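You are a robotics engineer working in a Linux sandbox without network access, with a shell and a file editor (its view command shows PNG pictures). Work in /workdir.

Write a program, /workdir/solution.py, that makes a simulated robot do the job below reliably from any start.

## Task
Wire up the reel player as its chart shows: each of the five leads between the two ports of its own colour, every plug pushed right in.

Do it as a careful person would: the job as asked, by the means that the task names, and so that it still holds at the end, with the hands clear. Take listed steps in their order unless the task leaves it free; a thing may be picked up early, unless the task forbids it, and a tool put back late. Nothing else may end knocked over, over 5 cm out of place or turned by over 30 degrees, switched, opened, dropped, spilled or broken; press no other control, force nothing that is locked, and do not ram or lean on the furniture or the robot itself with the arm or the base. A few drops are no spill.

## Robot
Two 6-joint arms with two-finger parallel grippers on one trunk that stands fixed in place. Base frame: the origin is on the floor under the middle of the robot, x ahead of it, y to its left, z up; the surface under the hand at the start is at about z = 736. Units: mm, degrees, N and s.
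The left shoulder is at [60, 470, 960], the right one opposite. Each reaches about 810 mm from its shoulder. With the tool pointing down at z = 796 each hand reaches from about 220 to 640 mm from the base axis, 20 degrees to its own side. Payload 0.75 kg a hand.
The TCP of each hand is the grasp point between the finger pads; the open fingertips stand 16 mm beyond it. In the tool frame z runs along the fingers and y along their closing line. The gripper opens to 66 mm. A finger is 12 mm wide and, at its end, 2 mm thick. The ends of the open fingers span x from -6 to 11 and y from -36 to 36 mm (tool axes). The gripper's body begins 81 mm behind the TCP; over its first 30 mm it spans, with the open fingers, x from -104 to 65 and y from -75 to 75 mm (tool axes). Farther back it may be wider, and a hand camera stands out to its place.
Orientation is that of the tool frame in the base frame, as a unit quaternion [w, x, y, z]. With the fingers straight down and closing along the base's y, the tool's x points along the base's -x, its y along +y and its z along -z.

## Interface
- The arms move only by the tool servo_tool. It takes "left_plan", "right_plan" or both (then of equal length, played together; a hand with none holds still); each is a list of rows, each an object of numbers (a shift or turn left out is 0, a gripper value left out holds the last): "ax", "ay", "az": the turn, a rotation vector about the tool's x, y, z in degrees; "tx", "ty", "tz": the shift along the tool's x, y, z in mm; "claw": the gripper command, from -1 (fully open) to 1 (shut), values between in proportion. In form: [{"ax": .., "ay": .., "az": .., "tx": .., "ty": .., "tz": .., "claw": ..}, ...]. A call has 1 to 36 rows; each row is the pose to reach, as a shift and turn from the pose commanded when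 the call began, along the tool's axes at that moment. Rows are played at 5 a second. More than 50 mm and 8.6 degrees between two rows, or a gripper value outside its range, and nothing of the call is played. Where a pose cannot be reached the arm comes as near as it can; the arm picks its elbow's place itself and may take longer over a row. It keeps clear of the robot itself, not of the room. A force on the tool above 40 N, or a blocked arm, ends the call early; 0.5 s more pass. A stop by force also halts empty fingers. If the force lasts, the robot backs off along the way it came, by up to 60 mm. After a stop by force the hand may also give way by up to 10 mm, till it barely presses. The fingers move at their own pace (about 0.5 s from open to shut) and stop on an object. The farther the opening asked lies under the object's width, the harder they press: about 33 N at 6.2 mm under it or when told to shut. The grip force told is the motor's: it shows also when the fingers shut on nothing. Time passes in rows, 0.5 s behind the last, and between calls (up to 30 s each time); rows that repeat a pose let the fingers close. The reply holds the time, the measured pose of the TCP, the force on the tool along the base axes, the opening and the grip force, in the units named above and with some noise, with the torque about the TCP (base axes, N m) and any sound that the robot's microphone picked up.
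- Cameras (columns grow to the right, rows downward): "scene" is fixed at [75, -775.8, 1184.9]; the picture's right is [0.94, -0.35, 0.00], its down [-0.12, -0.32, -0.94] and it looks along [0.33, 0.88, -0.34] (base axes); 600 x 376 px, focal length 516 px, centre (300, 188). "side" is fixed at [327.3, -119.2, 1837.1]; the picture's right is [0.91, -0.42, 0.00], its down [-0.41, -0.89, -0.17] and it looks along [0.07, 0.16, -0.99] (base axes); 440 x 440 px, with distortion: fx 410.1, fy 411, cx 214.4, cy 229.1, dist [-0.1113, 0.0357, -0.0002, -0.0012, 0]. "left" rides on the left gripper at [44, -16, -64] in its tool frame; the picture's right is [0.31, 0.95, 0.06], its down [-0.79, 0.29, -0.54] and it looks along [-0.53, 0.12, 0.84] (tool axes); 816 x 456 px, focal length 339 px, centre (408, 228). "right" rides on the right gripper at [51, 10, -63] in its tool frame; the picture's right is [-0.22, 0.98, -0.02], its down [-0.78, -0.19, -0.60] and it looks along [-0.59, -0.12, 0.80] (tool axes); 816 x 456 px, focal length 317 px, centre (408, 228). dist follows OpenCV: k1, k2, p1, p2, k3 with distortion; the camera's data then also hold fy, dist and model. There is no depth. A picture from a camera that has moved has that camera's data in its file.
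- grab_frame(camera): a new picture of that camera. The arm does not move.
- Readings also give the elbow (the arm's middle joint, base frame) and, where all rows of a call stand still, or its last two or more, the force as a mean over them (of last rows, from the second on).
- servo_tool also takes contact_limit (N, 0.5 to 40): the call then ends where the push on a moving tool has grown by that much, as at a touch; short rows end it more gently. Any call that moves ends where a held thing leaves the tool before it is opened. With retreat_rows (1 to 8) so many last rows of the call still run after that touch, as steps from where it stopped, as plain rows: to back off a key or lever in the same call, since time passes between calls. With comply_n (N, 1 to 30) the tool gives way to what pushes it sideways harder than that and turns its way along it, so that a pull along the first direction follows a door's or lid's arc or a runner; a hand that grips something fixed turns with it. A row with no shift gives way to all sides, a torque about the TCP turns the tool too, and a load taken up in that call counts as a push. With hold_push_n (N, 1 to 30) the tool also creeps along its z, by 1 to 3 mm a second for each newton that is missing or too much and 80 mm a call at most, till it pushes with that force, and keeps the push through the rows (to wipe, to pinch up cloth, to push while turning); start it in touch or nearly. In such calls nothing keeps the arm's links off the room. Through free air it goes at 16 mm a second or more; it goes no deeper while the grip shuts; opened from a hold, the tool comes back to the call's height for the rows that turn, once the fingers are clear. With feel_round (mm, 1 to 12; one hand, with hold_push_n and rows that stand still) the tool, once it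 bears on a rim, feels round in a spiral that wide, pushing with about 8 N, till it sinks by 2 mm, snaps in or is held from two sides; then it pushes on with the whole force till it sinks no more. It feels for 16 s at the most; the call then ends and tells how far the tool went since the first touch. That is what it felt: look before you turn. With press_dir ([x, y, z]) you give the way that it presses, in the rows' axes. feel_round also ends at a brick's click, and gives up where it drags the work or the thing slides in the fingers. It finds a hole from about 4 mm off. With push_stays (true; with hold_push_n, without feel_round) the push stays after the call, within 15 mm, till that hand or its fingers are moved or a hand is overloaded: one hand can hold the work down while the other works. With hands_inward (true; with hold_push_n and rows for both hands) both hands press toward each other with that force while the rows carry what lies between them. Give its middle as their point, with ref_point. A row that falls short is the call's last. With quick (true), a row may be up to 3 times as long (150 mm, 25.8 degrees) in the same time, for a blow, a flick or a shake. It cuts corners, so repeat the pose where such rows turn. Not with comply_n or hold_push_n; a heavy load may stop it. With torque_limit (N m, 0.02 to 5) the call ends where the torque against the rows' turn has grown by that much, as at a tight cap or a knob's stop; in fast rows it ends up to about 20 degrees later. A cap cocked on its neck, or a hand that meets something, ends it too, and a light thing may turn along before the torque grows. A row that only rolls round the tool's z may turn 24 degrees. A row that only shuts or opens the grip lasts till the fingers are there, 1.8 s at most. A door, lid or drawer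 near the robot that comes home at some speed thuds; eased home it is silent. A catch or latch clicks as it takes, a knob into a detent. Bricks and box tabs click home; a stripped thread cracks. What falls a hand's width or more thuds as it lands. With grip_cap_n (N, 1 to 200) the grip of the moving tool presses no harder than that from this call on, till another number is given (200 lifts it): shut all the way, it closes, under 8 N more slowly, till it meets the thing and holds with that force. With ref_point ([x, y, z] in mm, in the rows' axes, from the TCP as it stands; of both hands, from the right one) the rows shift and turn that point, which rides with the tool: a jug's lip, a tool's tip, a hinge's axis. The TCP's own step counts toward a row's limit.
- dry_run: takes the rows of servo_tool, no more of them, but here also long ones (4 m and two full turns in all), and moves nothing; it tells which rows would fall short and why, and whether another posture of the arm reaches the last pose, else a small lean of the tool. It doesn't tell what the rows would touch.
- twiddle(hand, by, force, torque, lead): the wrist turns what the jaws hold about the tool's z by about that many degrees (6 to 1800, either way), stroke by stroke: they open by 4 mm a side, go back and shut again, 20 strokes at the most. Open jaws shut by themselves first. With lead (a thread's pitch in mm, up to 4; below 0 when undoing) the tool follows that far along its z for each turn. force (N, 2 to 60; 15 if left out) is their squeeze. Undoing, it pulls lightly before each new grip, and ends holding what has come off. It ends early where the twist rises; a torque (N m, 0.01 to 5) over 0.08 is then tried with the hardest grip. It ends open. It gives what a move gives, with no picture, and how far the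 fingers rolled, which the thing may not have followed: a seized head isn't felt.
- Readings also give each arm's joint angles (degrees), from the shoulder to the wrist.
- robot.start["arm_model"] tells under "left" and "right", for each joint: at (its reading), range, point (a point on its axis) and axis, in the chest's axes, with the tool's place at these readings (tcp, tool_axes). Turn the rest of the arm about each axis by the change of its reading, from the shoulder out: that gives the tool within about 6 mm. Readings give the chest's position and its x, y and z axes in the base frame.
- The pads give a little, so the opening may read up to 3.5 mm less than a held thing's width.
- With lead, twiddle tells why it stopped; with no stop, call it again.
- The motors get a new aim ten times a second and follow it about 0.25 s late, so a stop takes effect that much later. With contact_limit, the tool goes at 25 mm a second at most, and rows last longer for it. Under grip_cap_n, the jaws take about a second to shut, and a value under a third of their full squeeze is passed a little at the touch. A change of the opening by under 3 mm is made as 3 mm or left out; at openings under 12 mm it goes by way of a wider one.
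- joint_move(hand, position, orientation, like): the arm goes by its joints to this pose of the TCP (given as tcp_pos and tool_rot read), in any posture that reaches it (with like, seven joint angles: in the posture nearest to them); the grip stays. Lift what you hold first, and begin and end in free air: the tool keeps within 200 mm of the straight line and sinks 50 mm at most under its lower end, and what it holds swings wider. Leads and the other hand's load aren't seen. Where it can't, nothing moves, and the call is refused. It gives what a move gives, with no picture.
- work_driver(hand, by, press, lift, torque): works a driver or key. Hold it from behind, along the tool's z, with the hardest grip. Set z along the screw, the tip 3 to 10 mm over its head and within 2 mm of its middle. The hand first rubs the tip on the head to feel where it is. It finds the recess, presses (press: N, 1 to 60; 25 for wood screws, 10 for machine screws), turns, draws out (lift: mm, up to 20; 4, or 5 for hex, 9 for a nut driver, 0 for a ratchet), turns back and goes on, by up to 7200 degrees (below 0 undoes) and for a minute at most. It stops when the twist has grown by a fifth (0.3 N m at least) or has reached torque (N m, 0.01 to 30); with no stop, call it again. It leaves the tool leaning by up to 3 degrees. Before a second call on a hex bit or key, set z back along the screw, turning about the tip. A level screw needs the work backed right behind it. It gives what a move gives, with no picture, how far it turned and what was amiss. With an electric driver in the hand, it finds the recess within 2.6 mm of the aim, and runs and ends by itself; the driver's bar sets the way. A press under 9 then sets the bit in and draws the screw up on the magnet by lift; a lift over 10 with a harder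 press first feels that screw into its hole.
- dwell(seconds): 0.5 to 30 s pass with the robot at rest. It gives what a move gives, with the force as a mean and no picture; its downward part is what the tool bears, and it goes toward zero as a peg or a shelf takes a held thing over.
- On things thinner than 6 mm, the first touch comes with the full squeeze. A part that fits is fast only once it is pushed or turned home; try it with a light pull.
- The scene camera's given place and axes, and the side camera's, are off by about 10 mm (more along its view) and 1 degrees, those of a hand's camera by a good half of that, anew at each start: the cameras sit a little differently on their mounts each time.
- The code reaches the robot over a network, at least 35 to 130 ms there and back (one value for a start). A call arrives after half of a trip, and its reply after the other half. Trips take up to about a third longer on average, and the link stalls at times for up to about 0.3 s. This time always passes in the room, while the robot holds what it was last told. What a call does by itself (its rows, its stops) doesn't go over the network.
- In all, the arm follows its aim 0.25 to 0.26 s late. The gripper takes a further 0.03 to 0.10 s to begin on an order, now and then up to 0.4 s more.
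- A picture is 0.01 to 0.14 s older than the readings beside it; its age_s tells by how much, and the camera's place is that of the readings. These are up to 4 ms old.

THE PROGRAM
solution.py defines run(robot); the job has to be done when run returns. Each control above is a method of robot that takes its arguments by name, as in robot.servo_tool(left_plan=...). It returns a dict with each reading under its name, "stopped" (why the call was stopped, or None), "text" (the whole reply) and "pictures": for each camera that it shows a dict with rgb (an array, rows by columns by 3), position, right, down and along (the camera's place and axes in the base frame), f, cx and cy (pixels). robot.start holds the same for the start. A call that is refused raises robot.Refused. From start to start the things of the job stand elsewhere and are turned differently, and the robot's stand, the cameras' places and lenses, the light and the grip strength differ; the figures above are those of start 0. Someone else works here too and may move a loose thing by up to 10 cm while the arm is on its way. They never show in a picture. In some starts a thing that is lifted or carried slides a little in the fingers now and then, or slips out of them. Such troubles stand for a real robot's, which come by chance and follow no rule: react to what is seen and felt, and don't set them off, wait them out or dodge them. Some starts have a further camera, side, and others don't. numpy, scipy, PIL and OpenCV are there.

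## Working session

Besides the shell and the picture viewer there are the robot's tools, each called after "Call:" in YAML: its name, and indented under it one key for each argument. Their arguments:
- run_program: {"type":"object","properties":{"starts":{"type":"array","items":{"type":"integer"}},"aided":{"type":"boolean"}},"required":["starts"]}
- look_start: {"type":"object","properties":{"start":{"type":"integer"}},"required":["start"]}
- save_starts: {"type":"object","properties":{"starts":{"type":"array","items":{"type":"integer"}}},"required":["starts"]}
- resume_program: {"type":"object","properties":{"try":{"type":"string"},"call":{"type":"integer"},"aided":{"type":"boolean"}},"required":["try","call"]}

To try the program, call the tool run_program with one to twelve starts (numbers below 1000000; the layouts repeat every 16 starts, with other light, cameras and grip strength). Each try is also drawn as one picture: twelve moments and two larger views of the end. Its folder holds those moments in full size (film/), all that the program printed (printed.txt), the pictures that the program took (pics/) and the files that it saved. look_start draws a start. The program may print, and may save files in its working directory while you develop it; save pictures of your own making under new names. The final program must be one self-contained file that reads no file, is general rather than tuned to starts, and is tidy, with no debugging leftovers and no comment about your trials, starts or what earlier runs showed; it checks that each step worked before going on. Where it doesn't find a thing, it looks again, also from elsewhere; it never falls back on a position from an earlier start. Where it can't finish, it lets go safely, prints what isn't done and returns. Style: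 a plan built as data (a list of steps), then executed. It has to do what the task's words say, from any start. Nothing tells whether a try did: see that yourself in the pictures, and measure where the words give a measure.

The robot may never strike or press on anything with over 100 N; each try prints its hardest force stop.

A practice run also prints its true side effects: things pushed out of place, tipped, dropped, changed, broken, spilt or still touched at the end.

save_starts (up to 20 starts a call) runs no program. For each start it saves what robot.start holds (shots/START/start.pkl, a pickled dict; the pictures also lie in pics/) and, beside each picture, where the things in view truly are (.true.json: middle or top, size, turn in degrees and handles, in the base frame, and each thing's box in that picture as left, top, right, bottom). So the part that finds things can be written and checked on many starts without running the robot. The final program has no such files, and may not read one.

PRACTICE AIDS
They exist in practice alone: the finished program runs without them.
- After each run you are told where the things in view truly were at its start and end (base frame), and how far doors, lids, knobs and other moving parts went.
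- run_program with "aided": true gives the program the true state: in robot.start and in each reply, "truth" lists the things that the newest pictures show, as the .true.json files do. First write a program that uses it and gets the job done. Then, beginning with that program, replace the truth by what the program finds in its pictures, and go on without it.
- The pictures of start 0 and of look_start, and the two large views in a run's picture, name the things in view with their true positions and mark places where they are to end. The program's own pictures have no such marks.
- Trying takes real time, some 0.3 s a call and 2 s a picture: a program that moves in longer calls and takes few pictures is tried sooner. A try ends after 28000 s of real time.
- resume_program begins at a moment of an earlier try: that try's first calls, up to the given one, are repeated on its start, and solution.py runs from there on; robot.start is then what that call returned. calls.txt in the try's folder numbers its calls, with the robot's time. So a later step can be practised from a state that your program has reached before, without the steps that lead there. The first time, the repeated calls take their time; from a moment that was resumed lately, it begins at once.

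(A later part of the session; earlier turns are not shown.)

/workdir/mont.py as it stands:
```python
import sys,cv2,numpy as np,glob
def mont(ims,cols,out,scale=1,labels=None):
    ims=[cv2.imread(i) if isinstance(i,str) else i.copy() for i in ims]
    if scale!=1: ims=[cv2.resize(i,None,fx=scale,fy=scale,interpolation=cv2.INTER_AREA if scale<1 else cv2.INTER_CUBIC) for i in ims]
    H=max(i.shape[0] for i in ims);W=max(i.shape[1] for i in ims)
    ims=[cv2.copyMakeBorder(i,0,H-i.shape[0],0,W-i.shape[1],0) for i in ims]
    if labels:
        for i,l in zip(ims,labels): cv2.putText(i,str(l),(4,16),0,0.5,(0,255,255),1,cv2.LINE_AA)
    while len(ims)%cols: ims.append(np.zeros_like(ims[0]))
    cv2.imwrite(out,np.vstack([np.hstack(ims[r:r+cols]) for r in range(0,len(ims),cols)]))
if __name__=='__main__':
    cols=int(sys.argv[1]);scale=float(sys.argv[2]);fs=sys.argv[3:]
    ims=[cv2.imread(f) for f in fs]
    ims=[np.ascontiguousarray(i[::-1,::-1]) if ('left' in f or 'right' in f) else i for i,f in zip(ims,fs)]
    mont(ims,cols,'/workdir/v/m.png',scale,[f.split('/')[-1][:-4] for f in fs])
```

```bash
cd /workdir && cat src/70_job.py src/45_spotting.py
```

```text
# ---------------------------------------------------------------- the job

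# Poses of the left hand, mirrored for the right one: x, y, z, yaw, pitch, roll.
PORT_LOOKOUTS = (
    (350, 260, 930, 10, 15, 0), (380, 250, 890, -30, 25, -15), (370, 170, 900, 25, 35, 15),
    (400, 110, 880, 20, 40, -20), (370, 130, 960, -5, 5, 0), (400, 60, 880, -30, 35, 15),
    (400, 0, 880, -10, 45, 0), (420, 120, 850, 0, 45, 0), (420, 270, 860, 10, 25, 10))
FINGER_LOOKOUTS = ((340, 150, 830), (320, 60, 850), (330, 240, 850))
PLUG_LOOKOUTS = ((340, 300, 950, 10), (340, 90, 950, -10))


@dataclass
class Step:
    title: str
    action: object
    arguments: tuple = ()
    tries: int = 1


class Job:
    def __init__(self, robot):
        self.arms = [Arm(robot, name) for name in ("left", "right")]
        self.ports, self.plugged = [], []
        self.loose = {colour: [] for colour in COLOURS}
        self.kinds, self.scale, self.table, self.hand = {}, None, None, None

    def park(self, arm):
        if np.linalg.norm(arm.tool[:3, 3] - arm.mirrored(*PARKED)[:3, 3]) > 30:
            if self.hand:
                self.hand.rise()
            arm.swing(arm.mirrored(*PARKED), FULL_OPENING)

    def make_room(self, arm):
        for other in self.arms:
            if other is not arm:
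                self.park(other)

    def look_from(self, arm, stand):
        self.make_room(arm)
        if self.hand:
            self.hand.rise()
        arm.swing(stand, FULL_OPENING)
        return arm.look()

    def find_fingers(self, arm):
        for stand in FINGER_LOOKOUTS:
            views = [self.look_from(arm, arm.mirrored(*stand))]
            for opening in (44, 22, 12):
                arm.set_fingers(opening)
                views.append(arm.look())
            mount = locate_camera(views, arm.told_mount)
            if mount is not None:
                arm.mount = mount
                return
        raise Setback("the fingers don't show in the pictures")

    def find_ports(self):
        sightings = []
        for arm in self.arms[::-1]:
            views = [self.look_from(arm, arm.mirrored(*stand)) for stand in PORT_LOOKOUTS]
            arm.tint = colour_cast(views)
            sightings += [seen for view in views for seen in sight_ports(view)]
        ports = gather_ports(sightings)
        if len(ports) < 2 * len(COLOURS):
            raise Setback("not all ports were seen")
        misfit = calibrate(self.arms, ports, (100, 20, 1.5))
        self.ports = ports
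        places = np.array([port.frame[:3, 3] for port in ports])
        self.scale = np.sort(np.linalg.norm(np.diff(places, axis=0), axis=1))[:4].mean() / PORT_PITCH
        self.table = places[:, 2].mean() - PORT_HEIGHT * self.scale
        self.kinds = {colour: PlugKind(colour, self.scale) for colour in COLOURS}
        dbg('cal', misfit, self.scale, six(ports[4].frame)) #DBG
        REC.note(cal=[(a.correction, a.mount, a.tint) for a in self.arms], ports=[(p.colour, p.frame) for p in ports], scale=self.scale, table=self.table) #DBG

    def find_plugs(self):
        views = [self.look_from(arm, arm.mirrored(*stand)) for arm in self.arms for stand in PLUG_LOOKOUTS]
        for colour, kind in self.kinds.items():
            matches = [match for view in views for match in spot_plugs(view, kind, self.table, view.tool[:3, 3] + [80, 0, 0], 220)]
            self.loose[colour] = [match.frame for match in distinct(matches)[:2]]
            dbg(colour, *[(six(m.frame)[[0, 1, 3]].round(), round(m.support, 2)) for m in distinct(matches)]) #DBG

    def find_plug(self, port):
        """Where a loose plug for this port lies now; of two, the one on the port's side."""
        kind = self.kinds[port.colour]
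        mate = next(other for other in self.ports if other.colour == port.colour and other is not port)
        toward = port.frame[:3, 3] - mate.frame[:3, 3]
        known = sorted(self.loose[port.colour], key=lambda frame: -frame[:3, 3] @ toward)
        stands = [(self.arms[int(frame[1, 3] < 0)], (np.clip(frame[0, 3] - 70, 280, 380 + abs(frame[1, 3]) / 3), max(abs(frame[1, 3]), 70), 920)) for frame in known[:1]]
        stands += [(arm, stand) for arm in sorted(self.arms, key=lambda arm: -arm.side * port.frame[1, 3]) for stand in PLUG_LOOKOUTS]
        wanted, matches = 1 if mate in self.plugged else 2, []
        for arm, stand in stands:
            view = self.look_from(arm, arm.mirrored(*stand))
            matches = distinct(matches + [match for match in spot_plugs(view, kind, self.table, view.tool[:3, 3] + [70, 0, 0], 200)
                                          if mate not in self.plugged or np.linalg.norm(unit(carry(match.frame, BODY) - view.camera[:3, 3]) - unit(carry(mate.frame, BODY) - view.camera[:3, 3])) > 0.07])
            dbg(' spot', *[(six(m.frame)[[0, 1, 3]].round(), round(m.support, 2)) for m in matches]) #DBG
            if len(matches) >= wanted:
                break
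        if not matches:
            raise Setback("no loose plug is to be seen")
        self.loose[port.colour] = sorted((match.frame for match in matches[:wanted]), key=lambda frame: -frame[:3, 3] @ toward)
        return self.loose[port.colour][0]

    def best_hand(self, colour, frames, pitches=range(15, 51, 5)):
        hands = [Hand(arm, self.kinds[colour], pitch, self.table) for arm in self.arms for pitch in pitches]
        return max(hands, key=lambda hand: min(hand.ease(*frames), 15) - abs(hand.pitch - 33) / 4)

    def take(self, hand):
        self.make_room(hand.arm)
        self.hand = hand
        dbg(' hand', hand.arm.name, hand.pitch) #DBG
        return hand

    def bring_nearer(self, frame, port):
        spots = [port.frame @ pose((-x, y, 0)) for x in (70, 110) for y in np.linspace(0, within(port.frame, frame[:3, 3])[1], 4)]
        spots = [raised(spot, self.table + self.kinds[port.colour].height / 2 - spot[2, 3]) for spot in spots]

        def ease(spot):
            return min(self.best_hand(port.colour, (frame, spot), range(0, 51, 10)).ease(frame, spot),
                       self.best_hand(port.colour, (spot, port.frame), range(20, 51, 10)).ease(spot, port.frame))

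        spot = max(spots, key=ease)
        dbg(' RELAY', six(spot)) #DBG
        hand = self.take(self.best_hand(port.colour, (frame, spot), range(0, 51, 5)))
        hand.pick(frame)
        hand.lay_down(spot)
        self.loose[port.colour][0] = spot

    def plug_in(self, port):
        frame = self.find_plug(port)
        if self.best_hand(port.colour, (frame, port.frame)).ease(frame, port.frame) < 4:
            self.bring_nearer(frame, port)
            frame = self.find_plug(port)
        hand = self.take(self.best_hand(port.colour, (frame, port.frame)))
        socket = hand.measure_port(port, self.scale)
        hand.pick(frame)
        hand.insert(socket)
        match = hand.kind.fit([hand.arm.look()], socket, (2, 0.5, 0.5, 20 if hand.kind.round else 2, 2, 2))
        dbg(' seated', six(between(socket, match.frame)), '%.2f %.2f' % (match.support, match.visible)) #DBG
        self.plugged.append(port)
        del self.loose[port.colour][0]

    def recover(self):
        if self.hand:
            self.hand.let_go()

    def clear_hands(self):
        for arm in self.arms:
            self.park(arm)

    def order(self):
        ways = {}
        for colour in COLOURS:
            plugs = sorted(self.loose[colour], key=lambda frame: -frame[1, 3])
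            for port, frame in zip((port for port in self.ports if port.colour == colour), plugs):
                ways[port] = abs(within(port.frame, frame[:3, 3])[1])
        return sorted(self.ports, key=lambda port: ways.get(port, 1000))


def execute(plan, job):
    """Runs the steps, each again after a setback; gives those that are not done, with the reason."""
    undone = []
    for step in plan:
        for _ in range(step.tries):
            dbg('STEP', step.title) #DBG
            try:
                step.action(*step.arguments)
                break
            except Setback as setback:
                dbg('SETBACK', setback) #DBG
                reason = setback
                job.recover()
        else:
            undone.append((step, reason))
    return undone


def run(robot):
    robot = Rec(robot) #DBG
    job = Job(robot)
    plan = [Step(f"find the {arm.name} fingers", job.find_fingers, (arm,)) for arm in job.arms]
    plan += [Step("find the ports", job.find_ports), Step("find the plugs", job.find_plugs)]
    undone = execute(plan, job)
    plan = [Step(f"plug {port.colour} {job.ports.index(port)}", job.plug_in, (port,), 3) for port in job.order()]
    undone += execute(plan + [Step("clear the hands", job.clear_hands)], job)
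    for step, reason in undone:
        print(f"Not done: {step.title} ({reason})")
# ---------------------------------------------------------------- spotting loose plugs

BODY = np.array([-18.0, 0, 0])  # the middle of a plug's body and boot


def plan_view(view, places):
    """The colours that a picture shows at these places, with the table near 1, and where it shows them at all."""
    in_camera = within(view.camera, places)
    pixels = view.pixels(in_camera)
    shown = view.shows(pixels) & (in_camera[..., 2] > 20) & ~behind_fingers(view, within(view.tool, places), 0.5)
    rgb = sample(blurred(view.rgb, 0.7), pixels) / view.arm.tint
    return rgb / (np.percentile(rgb[shown], 65) + 1 if shown.any() else 1), shown


def has_colour(rgb, colour):
    hue, saturation = hue_and_saturation(rgb)
    if colour == "white":
        return (saturation < 0.3) & (rgb.max(axis=-1) > 0.3)
    return (hue_distance(hue, colour) < 24) & (saturation > 0.42) & (rgb.max(axis=-1) > 0.12)


def lead_mask(rgb, colour):
    """From 0 to 1: where a plan view of 1 mm shows a lead of this colour."""
    if colour != "white":
        return np.float32(has_colour(rgb, colour))
    pale = np.where(hue_and_saturation(rgb)[1] < 0.3, paleness(blurred(rgb, 0.7)), -0.1)
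    disc = cv2.getStructuringElement(cv2.MORPH_ELLIPSE, (21, 21))
    return np.tanh(cv2.morphologyEx(pale, cv2.MORPH_TOPHAT, disc) / 0.15) * has_colour(rgb, colour)


def likeness(kind, rgb, shown):
    """For each cell of a plan view of 1 mm: how much it looks like a plug's front, and the plug's yaw."""
    mask = blurred(lead_mask(rgb, kind.colour) * shown, 0.8)
    bright = blurred(np.log(rgb.max(axis=2) + 0.1), 0.8)
    cells = np.argwhere(ndimage.maximum_filter(ndimage.minimum_filter(mask, 5), 9) > 0.4)
    half, body, boot = kind.width / 2, np.linspace(3 - kind.length, -2, 4), [-kind.length - 7, -kind.length - 12]
    yaws, values = np.arange(0, 360, 8), []
    for yaw in yaws:
        def probe(image, along, across):
            steps = np.rint(np.array(list(itertools.product(along, across))) @ pose(yaw=-yaw)[:2, :2]).astype(int)
            return image[tuple(np.clip(cells[:, None] + steps, 0, np.array(shown.shape) - 1).T)].mean(axis=0)

        value = (0.7 * probe(mask, body, [2.5 - half, 0, half - 2.5]) + 0.3 * probe(mask, boot, [0])
                 - 0.6 * probe(mask, body, [-half - 4, half + 4]) - 0.4 * probe(mask, boot, [-7, 7])
                 - 0.5 * probe(mask, [7, 11], [-1, 1]))
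        if kind.colour == "white":
            pin = np.minimum(probe(bright, [8, 11], [-5, 5]), probe(bright, body, [0])) - probe(bright, [8, 11], [0])
            value *= 0.5 + 0.5 * np.tanh(pin / 0.2)
        values.append(value)
    score, heading = np.zeros((2, *shown.shape))
    score[tuple(cells.T)], heading[tuple(cells.T)] = np.max(values, axis=0), yaws[np.argmax(values, axis=0)]
    return score, heading


def filled(view, kind, frame):
    """The share of a plug's body that has the lead's colour in the picture."""
    points = carry(frame, list(itertools.product(np.linspace(2 - kind.length, -2, 12), (-3, 0, 3), [1])))
    rgb = sample(view.rgb, view.pixels(within(view.camera, points))) / view.arm.tint
    seen = ~behind_fingers(view, within(view.tool, points))
    return np.sum(seen & has_colour(rgb / 150, kind.colour)) / max(seen.sum(), 1)


def distinct(matches):
    """The best of each heap of matches that lie on the same plug, the best first."""
    kept = []
    for match in sorted(matches, key=lambda match: -match.support * (2 + match.visible)):
        if all(np.linalg.norm(carry(match.frame, BODY) - carry(other.frame, BODY)) > 20 for other in kept):
            kept.append(match)
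    return kept


def spot_plugs(view, kind, table, centre, reach):
    """The plugs of one kind that lie on the table within reach of the centre, as far as one picture tells."""
    grid = np.moveaxis(np.mgrid[-reach:reach, -reach:reach], 0, -1) + centre[:2]
    places = np.insert(grid, 2, table + kind.height / 2, axis=2)
    score, yaws = likeness(kind, *plan_view(view, places))
    matches = []
    for _ in range(10 if kind.colour == "white" else 6):
        cell = np.unravel_index(score.argmax(), score.shape)
        if score[cell] < 0.35:
            break
        match = kind.fit([view], pose(places[cell], yaws[cell]), (2.5, 1.5, 1.5, 8, 2, 4))
        if kind.believes(match) and filled(view, kind, match.frame) > 0.6:
            matches.append(match)
        score[np.linalg.norm(places - places[cell], axis=2) < 10] = 0
    return distinct(matches)
```

```bash
cd /workdir && cat src/30_ports.py src/35_calibration.py src/40_plugs.py
```

```text
# ---------------------------------------------------------------- ports

COLOURS = ("white", "yellow", "blue", "green", "red")
HUES = {"red": 0, "yellow": 48, "green": 135, "blue": 215}
WINDOW = np.array([25.0, 17.1])  # the dark panel inside a port's coloured frame
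WINDOW_CORNERS = np.array([(-1, 1), (1, 1), (1, -1), (-1, -1)]) / 2
PORT_PITCH, PORT_HEIGHT = 44.0, 38.5  # all sizes are nominal; the pitch of the ports on the player tells their scale


def hue_and_saturation(rgb):
    hsv = cv2.cvtColor(np.reshape(rgb, (-1, 1, 3)).astype(np.float32), cv2.COLOR_RGB2HSV).reshape(np.shape(rgb))
    return hsv[..., 0], hsv[..., 1]


def hue_distance(hue, colour):
    return abs((hue - HUES[colour] + 180) % 360 - 180)


def name_colour(rgb):
    hue, saturation = hue_and_saturation(rgb)
    return "white" if saturation < 0.33 else min(HUES, key=lambda colour: hue_distance(hue, colour))


def colour_cast(views):
    """A camera's tint, taken from the grey table that fills the part of its pictures before the fingers."""
    tint = np.median(np.vstack([view.rgb[:140:4, ::4].reshape(-1, 3) for view in views]), axis=0)
    return (tint / tint.mean()).astype(np.float32)


def window_corners(frame, size):
    return carry(frame, np.insert(WINDOW_CORNERS * size, 0, 0, axis=1))


def dark_quadrangles(bright):
    for level in np.geomspace(16, 150, 14):
        contours, tree = cv2.findContours((bright > level).astype(np.uint8), cv2.RETR_CCOMP, cv2.CHAIN_APPROX_SIMPLE)
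        for contour, links in zip(contours, tree[0] if contours else ()):
            if links[3] >= 0 and (area := cv2.contourArea(contour)) > 120:
                corners = cv2.approxPolyDP(cv2.convexHull(contour), 0.16 * np.sqrt(area), True)
                if len(corners) == 4 and 0.88 < area / cv2.contourArea(corners) < 1.25:
                    yield corners[:, 0].astype(float)


def sharpen_quadrangle(bright, corners, reaches=(2.5, 1.5)):
    """The corners moved onto the straight edges round a dark panel, or None where there are no such edges."""
    for reach in reaches:
        lines = []
        for first, second in zip(corners, np.roll(corners, -1, axis=0)):
            parts = np.linspace(0.15, 0.85, 15)
            normal = unit((second - first)[::-1] * [1, -1])
            normal *= np.sign(normal @ (first - corners.mean(axis=0)))
            shift, strength = find_edges(bright, first + np.outer(parts, second - first), np.tile(normal, (15, 1)), reach)
            line = np.polyfit(parts, shift, 1)
            if strength.min() < 2 or np.std(np.polyval(line, parts) - shift) > 0.45:
                return None
            lines.append(np.cross([*(first + line[1] * normal), 1], [*(second + line.sum() * normal), 1]))
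        crossings = np.cross(np.roll(lines, 1, axis=0), lines)
        corners = crossings[:, :2] / crossings[:, 2:]
    return corners


@dataclass
class Sighting:
    """A port in one picture."""
    view: View
    corners: np.ndarray
    colour: str
    place: np.ndarray


def place_window(view, corners):
    """Orders the corners and finds where an upright window that looks like this would stand."""
    camera = view.camera
    rays = view.rays(corners) @ camera[:3, :3].T
    if np.linalg.det(rays[:3]) > 0:
        corners, rays = corners[::-1], rays[::-1]
    for turn in range(4):
        across = np.cross(np.eye(3), np.roll(rays, turn, axis=0)[:, None])
        system = np.concatenate([across, across[:, :, :2] * WINDOW_CORNERS[:, :1, None]], axis=2).reshape(12, 5)
        target = -(across[:, :, 2] * WINDOW_CORNERS[:, 1:] * WINDOW[1]).ravel()
        solution = np.linalg.lstsq(system, target, rcond=None)[0]
        width = np.linalg.norm(solution[3:]) / WINDOW[0]
        ahead = solution[:3] @ rays[0] > 40 and solution[4] > abs(solution[3])
        if ahead and 0.7 < width < 1.4 and np.linalg.norm(system @ solution - target) < 4:
            return np.roll(corners, turn, axis=0), camera[:3, 3] + solution[:3] / np.sqrt(width)
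    return None, None


def sight_ports(view):
    """All ports whose frames show whole in the picture."""
    bright = blurred(view.rgb.max(axis=2), 0.7)
    sightings = []
    for corners in dark_quadrangles(bright):
        if any(np.linalg.norm(corners.mean(axis=0) - known.corners.mean(axis=0)) < 8 for known in sightings):
            continue
        corners = sharpen_quadrangle(bright, corners)
        if corners is None or not view.shows(corners).all():
            continue
        corners, place = place_window(view, corners)
        if corners is None or abs(place[2] - 775) > 60:
            continue
        spokes = (corners + np.roll(corners, 1, axis=0)) / 2 - corners.mean(axis=0)
        frame = sample(view.rgb, corners.mean(axis=0) + 1.11 * spokes).mean(axis=0)
        sightings.append(Sighting(view, corners, name_colour(frame / view.arm.tint), place))
    return sightings
# ---------------------------------------------------------------- calibration of the arms on the ports

CORRECTION_SPREAD = np.repeat([np.radians(1), np.radians(3), 0.5, np.radians(0.2), 2.0, np.radians(0.4)], 3)


@dataclass(eq=False)
class Port:
    """A socket. Its frame lies in its mouth, with x pointing in and z up."""
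    colour: str
    frame: np.ndarray
    sightings: list = field(default_factory=list)


def gather_ports(sightings):
    """The two places of each colour at which most sightings agree, from left to right."""
    ports = []
    for colour in COLOURS:
        left = [sighting for sighting in sightings if sighting.colour == colour]
        for _ in range(2):
            places = np.reshape([sighting.place for sighting in left], (-1, 3))
            gaps = np.linalg.norm(places[:, None] - places, axis=2)
            gaps = gaps[np.exp(-(gaps / 30) ** 2).sum(axis=1).argmax()] if left else gaps
            if np.sum(gaps < 55) >= 3:
                agreeing = list(itertools.compress(left, gaps < 55))
                ports.append(Port(colour, pose(np.median(places[gaps < 55], axis=0)), agreeing))
                left = list(itertools.compress(left, gaps > 100))
    return sorted(ports, key=lambda port: -port.frame[1, 3])


def calibrate(arms, ports, tolerances=(1.5,)):
    """Fits the arms' corrections and the ports' frames to all sightings; gives each port's misfit in pixels."""
    sightings = [sighting for port in ports for sighting in port.sightings]
    port_of = np.repeat(np.arange(len(ports)), [len(port.sightings) for port in ports])
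    arm_of = np.array([arms.index(sighting.view.arm) for sighting in sightings])
    joints = np.array([sighting.view.joints for sighting in sightings])
    focal = np.array([sighting.view.focal for sighting in sightings])[:, None, None]
    seen = np.array([sighting.corners - sighting.view.centre for sighting in sightings])

    def unpack(values):
        return values[:36].reshape(2, 18) * CORRECTION_SPREAD, values[39:].reshape(-1, 3), values[36], values[37:39]

    def errors(values):
        corrections, places, yaw, size = unpack(values)
        cameras = np.zeros((len(sightings), 4, 4))
        for k, arm in enumerate(arms):
            cameras[arm_of == k] = arm.chain.corrected(corrections[k]).forward(joints[arm_of == k]) @ arm.mount
        corners = places[port_of, None] + window_corners(pose(yaw=yaw), size)
        corners = (corners - cameras[:, None, :3, 3]) @ cameras[:, :3, :3]
        return focal * corners[..., :2] / corners[..., 2:] - seen

    def misfit(values, tolerance):
        _, places, yaw, _ = unpack(values)
        error = errors(values)
        shift = error.mean(axis=1, keepdims=True)
        out_of_line = within(pose(places.mean(axis=0), yaw), places)[:, ::2]
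        measured = np.r_[shift.ravel() / 0.3, (error - shift).ravel() / 0.5, out_of_line.ravel() / 0.1]
        return np.r_[softened(measured, tolerance), values[:36]]

    values = np.concatenate([arm.correction / CORRECTION_SPREAD for arm in arms]
                            + [angles(ports[0].frame)[:1], WINDOW] + [port.frame[:3, 3] for port in ports])
    for tolerance in tolerances:
        values = least_squares(misfit, values, args=[tolerance], x_scale="jac", ftol=1e-5, max_nfev=40).x
    corrections, places, yaw, _ = unpack(values)
    for arm, correction in zip(arms, corrections):
        arm.correction, arm.model = correction, arm.chain.corrected(correction)
    for port, place in zip(ports, places):
        port.frame = pose(place, yaw)
    shifts = np.linalg.norm(errors(values).mean(axis=1), axis=1)
    return np.array([np.median(shifts[port_of == k]) for k in range(len(ports))])


def refined_frame(port, sightings, scale):
    """A port's frame as near sightings show it."""
    def misfit(shift):
        corners = window_corners(port.frame @ pose(shift), WINDOW * scale)
        error = np.array([seen.view.pixels(within(seen.view.camera, corners)) - seen.corners for seen in sightings])
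        common = error.mean(axis=1, keepdims=True)
        return np.r_[softened(np.r_[common.ravel() / 0.3, (error - common).ravel() / 0.6], 3), shift / 1.0]

    return port.frame @ pose(least_squares(misfit, np.zeros(3)).x)
# ---------------------------------------------------------------- plugs
# A plug's frame lies in the front face of its body, with x along the metal tip. Pushed home, it is the port's frame.

# Sides of the body; its length, width and height; the boot's length and diameters; the tip's length, width and height.
SOUND_PLUG = (6, (26.7, 11.8, 11.8), (12.2, 8.25, 5.85), (13.0, 3.25, 3.25))
PLUG_SIZES = {
    "white": SOUND_PLUG,
    "yellow": (4, (28.8, 20.1, 11.0), (9.7, 7.8, 5.85), (8.7, 14.0, 4.5)),
    "blue": (4, (28.7, 16.2, 9.45), (9.7, 7.6, 5.9), (8.7, 12.0, 4.5)),
    "green": (8, (26.6, 12.1, 12.1), (12.2, 8.2, 5.8), (8.8, 5.0, 5.0)),
    "red": SOUND_PLUG,
}
CHROMA = {"red": (1, -0.6, -0.4), "yellow": (0.4, 0.6, -1), "green": (-0.6, 1, -0.4), "blue": (-1, 0, 1)}
DEGREES = np.repeat([1, np.pi / 180], 3)
SCATTER = np.vstack([np.zeros(6), np.random.default_rng(0).normal(size=(3000, 6))])


def polygon(sides, width):
    turns = (np.arange(sides) + 0.5) * 2 * np.pi / sides
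    return np.c_[np.sin(turns), np.cos(turns)] * width / 2


def rectangle(width, height, rounding):
    return polygon(12, 2 * rounding) + np.sign(polygon(12, 1)) * [width / 2 - rounding, height / 2 - rounding]


def solid(*sections):
    """The corners of a convex part, from pairs of a place along x and the section there."""
    return np.vstack([np.insert(section, 0, x, axis=1) for x, section in sections])


def bevelled(length, section, bevel):
    end = section * (1 - bevel / section.max(axis=0))
    return solid((-length, end), (bevel - length, section), (-bevel, section), (0, end))


def inside(corners, pixels, margin):
    faces = ConvexHull(corners, qhull_options="QJ").equations
    return (pixels @ faces[:, :2].T + faces[:, 2]).max(axis=1) < margin


def warmth(rgb):
    return np.log(rgb + 0.02) @ np.float32([0.5, 0.5, -1])


def paleness(rgb):
    """The white lead is both lighter and warmer than the table."""
    return np.log(rgb.mean(axis=-1) + 0.02) + 2.5 * warmth(rgb)


@dataclass
class Match:
    """A plug's pose, the share of its visible outline that the pictures bear out, and the share that is visible."""
    frame: np.ndarray
    support: float = 0.0
    visible: float = 0.0


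class PlugKind:
    """The plugs of one lead: body, boot, first bit of cable and metal tip."""

    def __init__(self, colour, scale):
        sides, (length, width, height), (boot, thick, thin), (tip, tip_width, tip_height) = PLUG_SIZES[colour]
        if sides == 4:
            body, blade = bevelled(length, rectangle(width, height, 1.2), 0.7), rectangle(tip_width, tip_height, 0.3)
            metal = solid((0, blade), (tip, blade))
        else:
            body, pin = bevelled(length, polygon(sides, width), 0.4), polygon(12, tip_width)
            metal = solid((0, pin), (tip - 0.7, pin), (tip, 0.7 * pin))
        self.parts = [scale * part for part in (
            body, solid((-length, polygon(16, thick)), (-length - boot, polygon(16, thin))),
            solid((-length - boot, polygon(12, 4.2)), (-length - boot - 10, polygon(12, 4.2))), metal)]
        self.colour, self.round, self.tip = colour, sides > 4, tip * scale
        self.length, self.width, self.height = np.ptp(self.parts[0], axis=0)
        self.middle, self.section = pose((-self.length / 2, 0, 0)), polygon(sides, self.width)

    def believes(self, match):
        return match.visible > 0.4 and match.support > (0.64 if self.colour == "white" else 0.7)

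    def edge_image(self, view):
        """The picture in a form that rises on the way out of such a plug."""
        rgb = blurred(view.rgb, 0.8) / view.arm.tint
        if self.colour == "white":
            return -rgb.mean(axis=2) * (1 + 2 * np.clip(warmth(rgb / 150), -0.05, 0.1))
        return -rgb @ np.float32(CHROMA[self.colour])

    def creases(self, eye):
        """Points on the edges between those faces of the body that are turned to the eye, and their directions."""
        front, back = solid((0, self.section)), solid((-self.length, self.section))
        middles = (front + np.roll(front, 1, axis=0)) / 2
        facing = (unit(eye - middles) * unit(middles)).sum(axis=1) > 0.2
        end = back if eye[0] < 0 else front
        edges = np.vstack([np.c_[front, back][facing & np.roll(facing, -1)], np.c_[end, np.roll(end, 1, axis=0)][facing]])
        return edges.reshape(-1, 2, 3)

    def outline(self, view, in_tool):
        """The visible points of the edges in the plug's frame, their normals in the picture,
        how far each may as well be a fall as a rise, and the share of the points that is visible."""
        in_camera = between(view.arm.mount, in_tool)
        corners = [view.pixels(carry(in_camera, part)) for part in self.parts]
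        white, found = self.colour == "white", []

        def add(points, normals, either, part):
            pixels = view.pixels(carry(in_camera, points))
            covered = np.any([inside(corners[other], pixels, 1) for other in {0, 1, 2} - {part}], axis=0)
            found.append(np.c_[points, normals, np.full(len(points), either)][~covered])

        for part in (0, 1, 3) if white else (0, 1):
            shares, normals = outline(corners[part], 2.0)
            add(shares @ self.parts[part], -normals if part == 3 else normals, 0.5 * white, part)
        for edge in self.creases(within(in_camera, (0, 0, 0))) if white else ():
            along = np.subtract(*view.pixels(carry(in_camera, edge)))
            points = np.linspace(*edge, 3 + int(min(np.linalg.norm(along), 200) / 6))[1:-1]
            add(points, np.tile(unit(along[::-1] * [1, -1]), (len(points), 1)), 1.0, 0)
        found = np.vstack(found)
        places = carry(in_camera, found[:, :3])
        seen = view.shows(view.pixels(places)) & ~behind_fingers(view, carry(view.arm.mount, 0.95 * places))
        return found[seen, :3], found[seen, 3:5], found[seen, 5], seen.sum() / max(len(seen), 1)

    def fit(self, views, guess, spread, held=False):
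        """The plug near the guess, which may be off by about spread (mm, degrees); if held, in the tool's frame."""
        images = [self.edge_image(view) for view in views]
        tools = [np.eye(4) if held else view.tool for view in views]
        middles = [between(tool @ view.arm.mount, guess @ self.middle) for view, tool in zip(views, tools)]
        spread = spread * DEGREES

        def frame(change):
            return guess @ self.middle @ screw(change * spread) @ np.linalg.inv(self.middle)

        def project(k, points, changes):
            steps = np.atleast_2d(changes) * spread
            turned = within(self.middle, points) @ Rotation.from_rotvec(-steps[:, 3:]).as_matrix()
            return views[k].pixels(carry(middles[k], turned + steps[:, None, :3]))

        def outlines(change):
            return [self.outline(view, between(tool, frame(change))) for view, tool in zip(views, tools)]

        def search(change, width, gap):
            changes, contrasts = change + width * SCATTER, [np.zeros((len(SCATTER), 1))]
            for k, (points, normals, either, _) in enumerate(outlines(change)):
                few = slice(0, None, 1 + len(points) // 50)
                pixels, step = project(k, points[few], changes), gap * normals[few]
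                rise = np.tanh((sample(images[k], pixels + step) - sample(images[k], pixels - step)) / 30)
                contrasts.append(np.maximum(rise, -either[few] * rise))
            return changes[np.argmax(np.hstack(contrasts).mean(axis=1) - 0.003 * (changes ** 2).sum(axis=1))]

        def refine(change):
            for reach in (5, 3, 2, 2):
                found, edges = outlines(change), []
                for k, (points, normals, either, _) in enumerate(found):
                    pixels = project(k, points, change)[0]
                    shift, strength = find_edges(images[k], pixels, normals, reach, either[:, None])
                    edges.append((k, points, normals, pixels + shift[:, None] * normals, strength))
                strength = np.concatenate([edge[-1] for edge in edges])
                if len(strength) < 12:
                    return Match(guess)
                weights = np.clip((strength - 3) / 5, 0, 1)

                def gaps(change):
                    return np.concatenate([((project(k, points, change)[0] - seen) * normals).sum(axis=1)
                                           for k, points, normals, seen, _ in edges])

                change = least_squares(lambda change: np.r_[weights * gaps(change), change], change,
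                                       loss="cauchy", f_scale=reach / 3, max_nfev=8).x
            support = np.mean(weights * np.exp(-gaps(change) ** 2))
            return Match(frame(change), support, max(visible for *_, visible in found))

        starts = np.zeros(6), search(search(np.zeros(6), 1.0, 4.0), 0.35, 2.0)
        return max(map(refine, starts), key=lambda match: match.support)
```

```bash
cd /workdir && cat off.py show.py; ls dev runs; cat dev/e5.py
```

```text
"""offline access: everything of src/ plus logs of tries"""
import build,sys,pickle,json,glob,time
open('/workdir/_lib.py','w').write(build.source())
import _lib
from _lib import *
from kin import load
from mont import mont
np.set_printoptions(precision=2,suppress=True,linewidth=200)
_lib.dbg=print
class Stub:
    def __init__(s,st): s.start=st
def views(d):
    L=load(d);r=Stub(L[0][2]);A={h:Arm(r,h) for h in('left','right')};V=[];n=0
    for name,kw,o in L:
        n+=name not in('note','start')
        if 'left_tcp_pos' in o:
            for a in A.values(): a.read(o)
        if name=='grab_frame' and kw['camera'] in A:
            p=dict(o['pictures'][kw['camera']]);p['rgb']=cv2.imread(o['file'])[...,::-1].copy();V.append(View(A[kw['camera']],p));V[-1].truth=o.get('truth');V[-1].n=n
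    return A,V
def bgr(v,g=.75): return np.ascontiguousarray((255*(v.rgb[...,::-1]/255)**g).astype('u1'))
def crop(v,px,size=120,z=3,c=None,col=(0,255,0)):
    c=np.round((px.min(0)+px.max(0))/2 if c is None else c)-size//2
    im=cv2.warpAffine(bgr(v),np.array([[z,0,-c[0]*z],[0,z,-c[1]*z]],float),(int(size*z),int(size*z)),flags=cv2.INTER_CUBIC)
    for p in px: cv2.circle(im,tuple(np.round((p-c)*z*16).astype(int).tolist()),8,col,-1,cv2.LINE_AA,4)
    return np.ascontiguousarray(im[::-1,::-1])
"""show.py RUN cols scale n1 n2 ... : pictures by my call numbers (nearest at or before n); negative scale = central crop"""
import sys,cv2,numpy as np
from kin import load
from mont import mont
F={};n=0
for name,kw,o in load('runs/'+sys.argv[1]):
    n+=name not in('note','start')
    if name=='grab_frame': F[n]=o['file']
ims=[];L=[];sc=float(sys.argv[3])
for x in sys.argv[4:]:
    k=max(k for k in F if k<=int(x));i=cv2.imread(F[k]);hand='left' in F[k] or 'right' in F[k]
    if hand: i=i[::-1,::-1]
    if hand and sc<0: i=i[:400,208:608]
    ims.append(np.ascontiguousarray((255*(i/255)**.8).astype('u1')));L.append(k)
mont(ims,int(sys.argv[2]),'v/m.png',abs(sc),L)
dev:
e1.py
e2.py
e3.py
e4.py
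e5.py
pk.py
rec.py
setup.py

runs:
002_start0
003_start0
004_start0
004_start1
004_start2
004_start3
005_start0
005_start15
005_start2
005_start3
005_start4
005_start9
006_start1
007_start1
008_start1
009_start1
010_start1
011_start1
def run(robot):
    robot=Rec(robot);arms=[Arm(robot,h) for h in('left','right')]
    np.set_printoptions(formatter={'float':lambda x:'%.2f'%x})
    for a in arms: a.swing(a.mirrored(*PARKED))
    a=arms[0];G=a.mirrored(470,70,870,0,38,0);a.swing(G)
    for i in range(3): a.move(pose((-8,0,0))@G);a.move(G)
    C=a.chain.forward(a.joints+SAG);a.play([C]*3)
    for nm,amp,rows in(('still',0,[1]),('t',.003,[1]),('t',.04,[1]),('t',.2,[1]),('t',.45,[1]),('t5rows',.45,[-.6,-.2,.2,.6,1]),('t+still',.45,[1,1,1,1]),('back',1,[1,0]),('back',2,[1,0]),('r',.02,[1])):
        X=[]
        for i in range(16):
            s=(-1)**i if nm!='back' else 1
            a.play([C@(pose(yaw=s*amp*r) if nm=='r' else pose((0,s*amp*r,0))) for r in rows])
            X.append(np.r_[a.tool[:3,3],a.force,a.reply['left_wrist_torque'],np.degrees(a.joints)])
        X=np.array(X);dbg(nm,amp,(X[2:]-X[:-2]).std(0)/1.414)
```

View /workdir/start0/pics/000_scene.png

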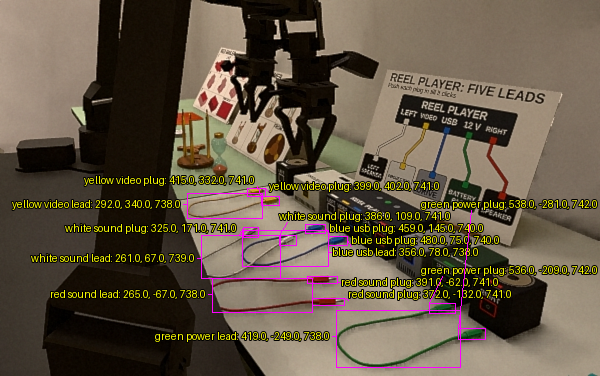

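```bash
cd /workdir && cat dev/setup.py dev/pk.py dev/e4.py | cut -c1-400; cat kin.py; grep -E "STEP|HOME|SETBACK|seated|hand| port" runs/010_start1/dbg.txt | cut -c1-200
```

```text
def P(a,x,y,z,yaw,pitch,roll): return tool_pose((x,a.side*y,z),a.side*yaw,pitch,a.side*roll)
TRUTH={}
def look(a):
    o=a.robot.grab_frame(camera=a.name);v=View(a,o['pictures'][a.name]);v.truth=o.get('truth');return v
def setup(robot):
    arms=[Arm(robot,h) for h in('left','right')];V=[]
    for a in arms: a.swing(P(a,330,330,1000,0,0,0));V.append(look(a))
    for a in arms:
        for p in [(350,260,930,10,15,0),(380,250,890,-30,25,-15),(370,170,900,25,35,15),(400,110,880,20,40,-20),(370,130,960,-5,5,0),(400,60,880,-30,35,15),(400,0,880,-10,45,0),(420,120,850,0,45,0),(420,270,860,10,25,10),(340,150,830,0,0,0)]:
            a.swing(P(a,*p),rest=2);V.append(look(a))
        for w in (44,22,12): a.play([a.aim]*4,w);V.append(look(a))
        a.mount=locate_camera(V[-4:],a.told_mount);a.tint=colour_cast([v for v in V if v.arm is a])
        a.swing(P(a,330,330,1000,0,0,0),66)
    ports=gather_ports([x for v in V for x in sight_ports(v)]);dbg(calibrate(arms,ports,(100,20,1.5)))
    return arms,ports,V
def tplugs(V):
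    T=[]
    for v in V[::-1]:
        for t in v.truth or []:
            if 'plug' in t['name'] and not any(u['name']==t['name'] and np.linalg.norm(np.subtract(u['centre'],t['centre']))<8 for u in T): T.append(t)
    return T
def grip(pitch,low):
    """tool pose in the frame of the grip point on the plug axis"""
    r=np.radians(pitch);z=low+FINGER_HALF_WIDTH*np.sin(r)
    return tool_pose((-z*np.tan(r),0,z),0,pitch)@pose((-FINGER_MIDDLE,0,-FINGER_END))
def grip(kind,pitch):
    return tool_pose((-13,0,1.5-kind.height/2+FINGER_HALF_WIDTH*np.sin(np.radians(pitch))),0,pitch)@pose((-FINGER_MIDDLE,0,-FINGER_END))
def ease(a,T):
    q=a.model.inverse(T,a.chain.zero)
    return -99 if q is None else min(np.degrees(q[2])-45,np.degrees(q[4])-22,15)
def six(F): return np.r_[F[:3,3],angles(F)]
def settle(a,G,pt,tol=1.0,n=5,opening=None):
    for i in range(n):
        e=carry(a.tool,pt)-carry(G,pt)
        if np.linalg.norm(e)<tol: break
        d=a.goal-a.joints;big=abs(d)>np.radians(.06);a.trim+=.5*d*(np.sign(d)==np.sign(a.heading));a.heading=np.clip(a.heading+np.sign(d)*big*[1,1,1,0,0,0],-1,1);a.follow([a.goal])
    return i,carry(a.tool,pt)-carry(G,pt)
def survey(arms,kinds,table):
    out={}
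    for a in arms:
        for p in((340,300,950,10,0,0),(340,90,950,-10,0,0)):
            a.swing(P(a,*p),66,rest=2);v=look(a)
            for c,K in kinds.items():
                for m in spot_plugs(v,K,table,v.tool[:3,3]+[50,0,0],220):
                    if m.support>(.7 if c=='white' else .9) and m.visible>.6 and all(np.linalg.norm(m.frame[:3,3]-o[:3,3])>12 for o in out.get(c,[])): out.setdefault(c,[]).append(m.frame)
        a.swing(P(a,330,330,1000,0,0,0),66)
    return out
def level(F): return pose(F[:3,3],angles(F)[0])
def pick(a,K,F,pitch):
    g=grip(K,pitch);W=[];a.trim*=0
    a.swing(raised(F@g,110),66)
    for off in((0,15,45),(0,-15,30)):
        a.move(level(F)@pose(off)@pose((-off[2]*.7,0,0))@g,rest=2);W.append(look(a));m=K.fit(W,F,(3,3,2,8,2,3));F=m.frame;dbg(' fit',six(F),m.support,m.visible)
    op=K.width+16
    a.move(raised(level(F)@g,14),op,pace=8);a.move(raised(level(F)@g,3),op,pace=4);a.trim+=.7*(a.goal-a.joints)
    a.move(level(F)@g,op,pace=4);dbg(' settle',*settle(a,level(F)@g,[3,0,16]))
    W.append(look(a));m=K.fit(W,F,(1,1,1,8,2,2));F=m.frame;dbg(' fit',six(F),m.support)
    a.play([a.aim]*3,0);H=between(a.tool,level(F));dbg(' shut',a.opening,six(g@H));H=np.linalg.inv(g)@pose(six(g@H)[:3]*[1,0,1],0,six(g@H)[4])
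    a.move(raised(level(F)@g,50),rest=2);a.trim*=0
    m=K.fit([look(a)],H,(2,.3,2,12 if K.round else 1,4,.5),True);dbg(' held',six(g@m.frame),m.support,m.visible)
    return m.frame
def sight(a,K,port,H,g):
    W=[];S=[]
    for off in((-K.tip-22,20,30),(-K.tip-22,-20,30),(-K.tip-10,0,24)):
        G=port.frame@pose(off)@np.linalg.inv(H)
        (a.move if W else a.swing)(G,rest=2);W.append(look(a))
        s=[x for x in sight_ports(W[-1]) if np.linalg.norm(x.place-port.frame[:3,3])<15];S+=s
        m=K.fit(W[-1:],H,(2,.3,2,12 if K.round else 1,4,.5),True);dbg(' held',six(g@m.frame),'%.2f'%m.support,[(x.corners-x.view.pixels(within(x.view.camera,window_corners(port.frame,WINDOW)))).mean(0) for x in s])
    H=K.fit(W,H,(2,.3,2,12 if K.round else 1,4,.5),True).frame
    if K.round: H=H@pose(roll=-six(g@H)[5])
    return H
def extra(o): return [l for l in o['text'].split('\n') if not l.startswith(('left_','right_','chest','time_s','left joints','right joints'))]
def run(robot):
    robot=Rec(robot);arms,ports,V=setup(robot);k=np.linalg.norm(ports[2].frame[:3,3]-ports[6].frame[:3,3])/176;table=ports[4].frame[2,3]-38.5*k
    kinds={c:PlugKind(c,k) for c in COLOURS};L=survey(arms,kinds,table);dbg(k,{c:[six(f)[[0,1,3]] for f in L[c]] for c in L})
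    for c,pi,side in(('yellow',1,1),('green',8,-1),('red',9,-1),('blue',7,-1),('white',2,-1)):
        K=kinds[c];port=ports[pi];F=max(L[c],key=lambda f:side*f[1,3])
        a,pitch=max(itertools.product(arms,range(15,51,5)),key=lambda x:min(ease(x[0],f@grip(K,x[1])) for f in(F,port.frame))-abs(x[1]-25)/5);g=grip(K,pitch);dbg(c,a.name,pitch,'tip',K.tip)
        H=pick(a,K,F,pitch);H=sight(a,K,port,H,g);Hi=np.linalg.inv(H);tip=carry(H,[K.tip,0,0])
        def at(d): return port.frame@pose((d-K.tip,0,0))@Hi
        def rep(t): dbg(' ',t,within(port.frame,carry(a.tool,tip)),angles(between(port.frame,a.tool@H)),a.force@port.frame[:3,:3],extra(a.reply))
        a.move(at(-14),pace=8);a.move(at(-8),pace=3);a.trim+=.7*(a.goal-a.joints);a.move(at(-4),pace=3);a.trim+=.5*(a.goal-a.joints);rep(-4)
        try:
            for d in(-1,2,6,10,14,18,22,26):
                a.move(at(d),pace=2);rep(d)
                if 'click' in a.reply['text'] or d-within(port.frame,carry(a.tool,tip))[0]>11: break
        except Setback as e: rep(e)
        v=look(a);m=K.fit([v],H,(2,.3,2,12 if K.round else 1,4,.5),True);dbg(' held',six(g@m.frame),m.support)
        a.goal=a.joints.copy();a.heading*=0;a.trim*=0;a.follow([a.goal]);a.play([a.aim]*3,K.width+14);look(a)
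        a.move(port.frame@pose((-15,0,30))@Hi,rest=2);look(a);a.move(port.frame@pose((-40,0,110))@Hi);a.swing(P(a,330,330,1000,0,0,0),66)
import numpy as np,pickle,glob,os
from scipy.spatial.transform import Rotation as Rot
from base import qmat,orient,ypr
J6=[0,1,3,4,5,6]
def rv(v): return Rot.from_rotvec(v).as_matrix()
def load(d):
    f=open(d+'/log.pkl','rb');L=[]
    while 1:
        try: L.append(pickle.load(f))
        except EOFError: break
    fs=[x for x in sorted(glob.glob(d+'/pics/*.png'),key=lambda x:int(os.path.basename(x).split('_')[0])) if not os.path.basename(x).startswith('000')]
    g=[l for l in L if l[0]=='grab_frame']
    if len(g)==len(fs):
        for l,x in zip(g,fs): l[2]['file']=x
    else: print('pic count',len(g),len(fs))
    return L
class Kin:
    def __init__(s,m):
        s.at=np.radians(m['at'])[J6];s.pt=np.array(m['point'])[J6]+[0,0,960];s.ax=np.array(m['axis'])[J6];s.ax/=np.linalg.norm(s.ax,axis=1)[:,None]
        s.p=np.array(m['tcp'])+[0,0,960];u,_,v=np.linalg.svd(np.array(m['tool_axes']).T);s.R=u@v
    def fk(s,q):
        R=np.eye(3);t=np.zeros(3);P=[];A=[]
        for i in range(6):
            P.append(R@s.pt[i]+t);A.append(R@s.ax[i])
            r=rv(s.ax[i]*(q[i]-s.at[i]));t=t+R@(s.pt[i]-r@s.pt[i]);R=R@r
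        p=R@s.p+t;A=np.array(A)
        return p,R@s.R,np.vstack([np.cross(A,p-np.array(P)).T,A.T])
    def ik(s,p,R,q):
        q=q.copy()
        for i in range(20):
            p0,R0,J=s.fk(q);e=np.r_[p-p0,Rot.from_matrix(R@R0.T).as_rotvec()]
            d=np.linalg.solve(J,e);q+=d
            if abs(d).max()<1e-7:break
        return q
[0 0s] STEP find the left fingers
[13 14s] STEP find the right fingers
[26 29s] STEP find the ports
[81 118s] STEP find the plugs
[94 135s] STEP plug blue 4
[98 150s]  hand left 35
[108 161s]  port 3 [-0.0 0.4 0.3]
[257 323s] SETBACK the plug does not go into the port
[260 327s] STEP plug blue 4
[264 333s]  hand left 35
[274 343s]  port 3 [-0.1 0.2 0.5]
[428 513s] SETBACK the plug does not go into the port
[431 517s] STEP plug blue 4
[435 523s]  hand left 35
[445 533s]  port 3 [0.3 0.4 0.2]
[594 695s] SETBACK the plug does not go into the port
[597 699s] STEP plug white 2
[601 705s]  hand left 30
[611 715s]  port 3 [0.2 0.4 0.4]
[652 760s]  HOME white left 30 push 16.0 [-1.8 -0.5 1.1 0.4 -0.2 0.2]
[657 766s]  seated [-1.5 -0.2 0.9 0.0 1.1 1.1] 0.80 1.00
[657 766s] STEP plug red 6
[662 774s]  hand right 35
[672 784s]  port 3 [-0.5 0.6 0.2]
[719 833s]  HOME red right 35 push 21.0 [1.0 -0.6 -0.1 -0.2 -0.6 -0.0]
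[724 839s]  seated [0.4 0.2 -0.1 -0.2 -0.7 -1.0] 0.97 1.00
[724 839s] STEP plug blue 7
[742 865s]  hand right 35
[752 875s]  port 3 [-0.3 0.4 0.2]
[763 888s] SETBACK the plug is no longer where it was
[766 892s] STEP plug blue 7
[784 919s]  hand right 35
[794 930s]  port 3 [-0.7 0.5 0.4]
[816 954s] SETBACK the plug is not between the fingers
[819 958s] STEP plug blue 7
[837 985s]  hand right 35
[847 995s]  port 3 [-0.4 0.4 0.2]
[863 1014s] SETBACK the plug is not between the fingers
[866 1018s] STEP plug green 8
[870 1024s]  hand right 15
[880 1033s]  port 3 [-0.7 0.7 0.6]
[921 1079s] SETBACK stopped in row 1 (right hand): the force on the tool passed its limit at 40 N (the readings are from after the stop); the commanded pose is now the measured one
[924 1082s] STEP plug green 8
[942 1108s]  hand right 25
[952 1117s]  port 0 [0.0 0.0 0.0]
[963 1132s] SETBACK the plug is no longer where it was
[966 1136s] STEP plug green 8
[984 1163s]  hand right 25
[994 1173s]  port 0 [0.0 0.0 0.0]
[1047 1234s]  HOME green right 25 push 27.0 [0.4 0.4 0.1 -0.2 -0.2 -5.8]
[1052 1239s]  seated [-0.3 0.8 0.6 -0.4 -0.6 -6.7] 0.96 1.00
[1052 1239s] STEP plug yellow 1
[1057 1246s]  hand left 15
[1067 1255s]  port 3 [-0.2 0.4 0.6]
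[1107 1296s]  HOME yellow left 15 push 19.0 [-0.5 -0.2 0.6 0.2 0.4 -0.0]
[1112 1301s]  seated [-0.7 -0.1 0.4 -0.0 1.2 -0.5] 0.81 1.00
[1112 1301s] STEP plug white 0
[1116 1305s]  hand left 20
[1126 1316s]  port 3 [-0.5 -0.0 0.9]
[1173 1370s]  HOME white left 20 push 23.0 [-1.3 -0.3 1.3 0.6 -1.4 -1.7]
[1178 1376s]  seated [-1.8 -0.2 1.4 0.6 -0.8 -0.9] 0.73 1.00
[1178 1376s] STEP plug red 9
[1183 1383s]  hand right 20
[1193 1393s]  port 3 [-0.2 0.6 0.2]
[1231 1436s] SETBACK the plug does not click
[1234 1440s] STEP plug red 9
[1241 1449s]  hand right 20
[1251 1459s]  port 0 [0.0 0.0 0.0]
[1256 1465s] SETBACK the plug is no longer where it was
[1259 1469s] STEP plug red 9
[1262 1472s]  hand right 20
[1272 1482s]  port 0 [0.0 0.0 0.0]
[1291 1503s] SETBACK stopped in row 1 (right hand): the force on the tool passed its limit at 40 N (the readings are from after the stop); the commanded pose is now the measured one
[1294 1507s] STEP plug yellow 3
[1299 1514s]  hand left 35
[1309 1524s]  port 3 [0.0 0.3 0.3]
[1327 1547s] SETBACK stopped in row 3 (left hand): the arm was blocked (hand on something outside); the commanded pose is now the measured one
[1330 1551s] STEP plug yellow 3
[1334 1559s]  hand left 35
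[1344 1570s]  port 3 [0.4 0.4 0.0]
[1357 1587s] SETBACK stopped in row 4 (left hand): the force on the tool passed its limit at 40 N (the readings are from after the stop); the commanded pose is now the measured one
[1360 1591s] STEP plug yellow 3
[1364 1599s]  hand left 35
[1374 1610s]  port 3 [0.4 0.4 0.1]
[1385 1624s] SETBACK the plug is no longer where it was
[1388 1628s] STEP plug green 5
[1399 1644s]  hand right 35
[1409 1656s]  port 3 [-1.0 0.7 0.4]
[1454 1721s] SETBACK the plug does not click
[1457 1726s] STEP plug green 5
[1475 1750s]  hand right 35
[1485 1760s]  port 0 [0.0 0.0 0.0]
[1496 1771s] SETBACK the plug is no longer where it was
[1499 1776s] STEP plug green 5
[1517 1803s]  hand right 35
[1527 1813s]  port 0 [0.0 0.0 0.0]
[1552 1840s] SETBACK stopped in row 1 (right hand): the force on the tool passed its limit at 40 N (the readings are from after the stop); the commanded pose is now the measured one
[1555 1844s] STEP clear the hands
```

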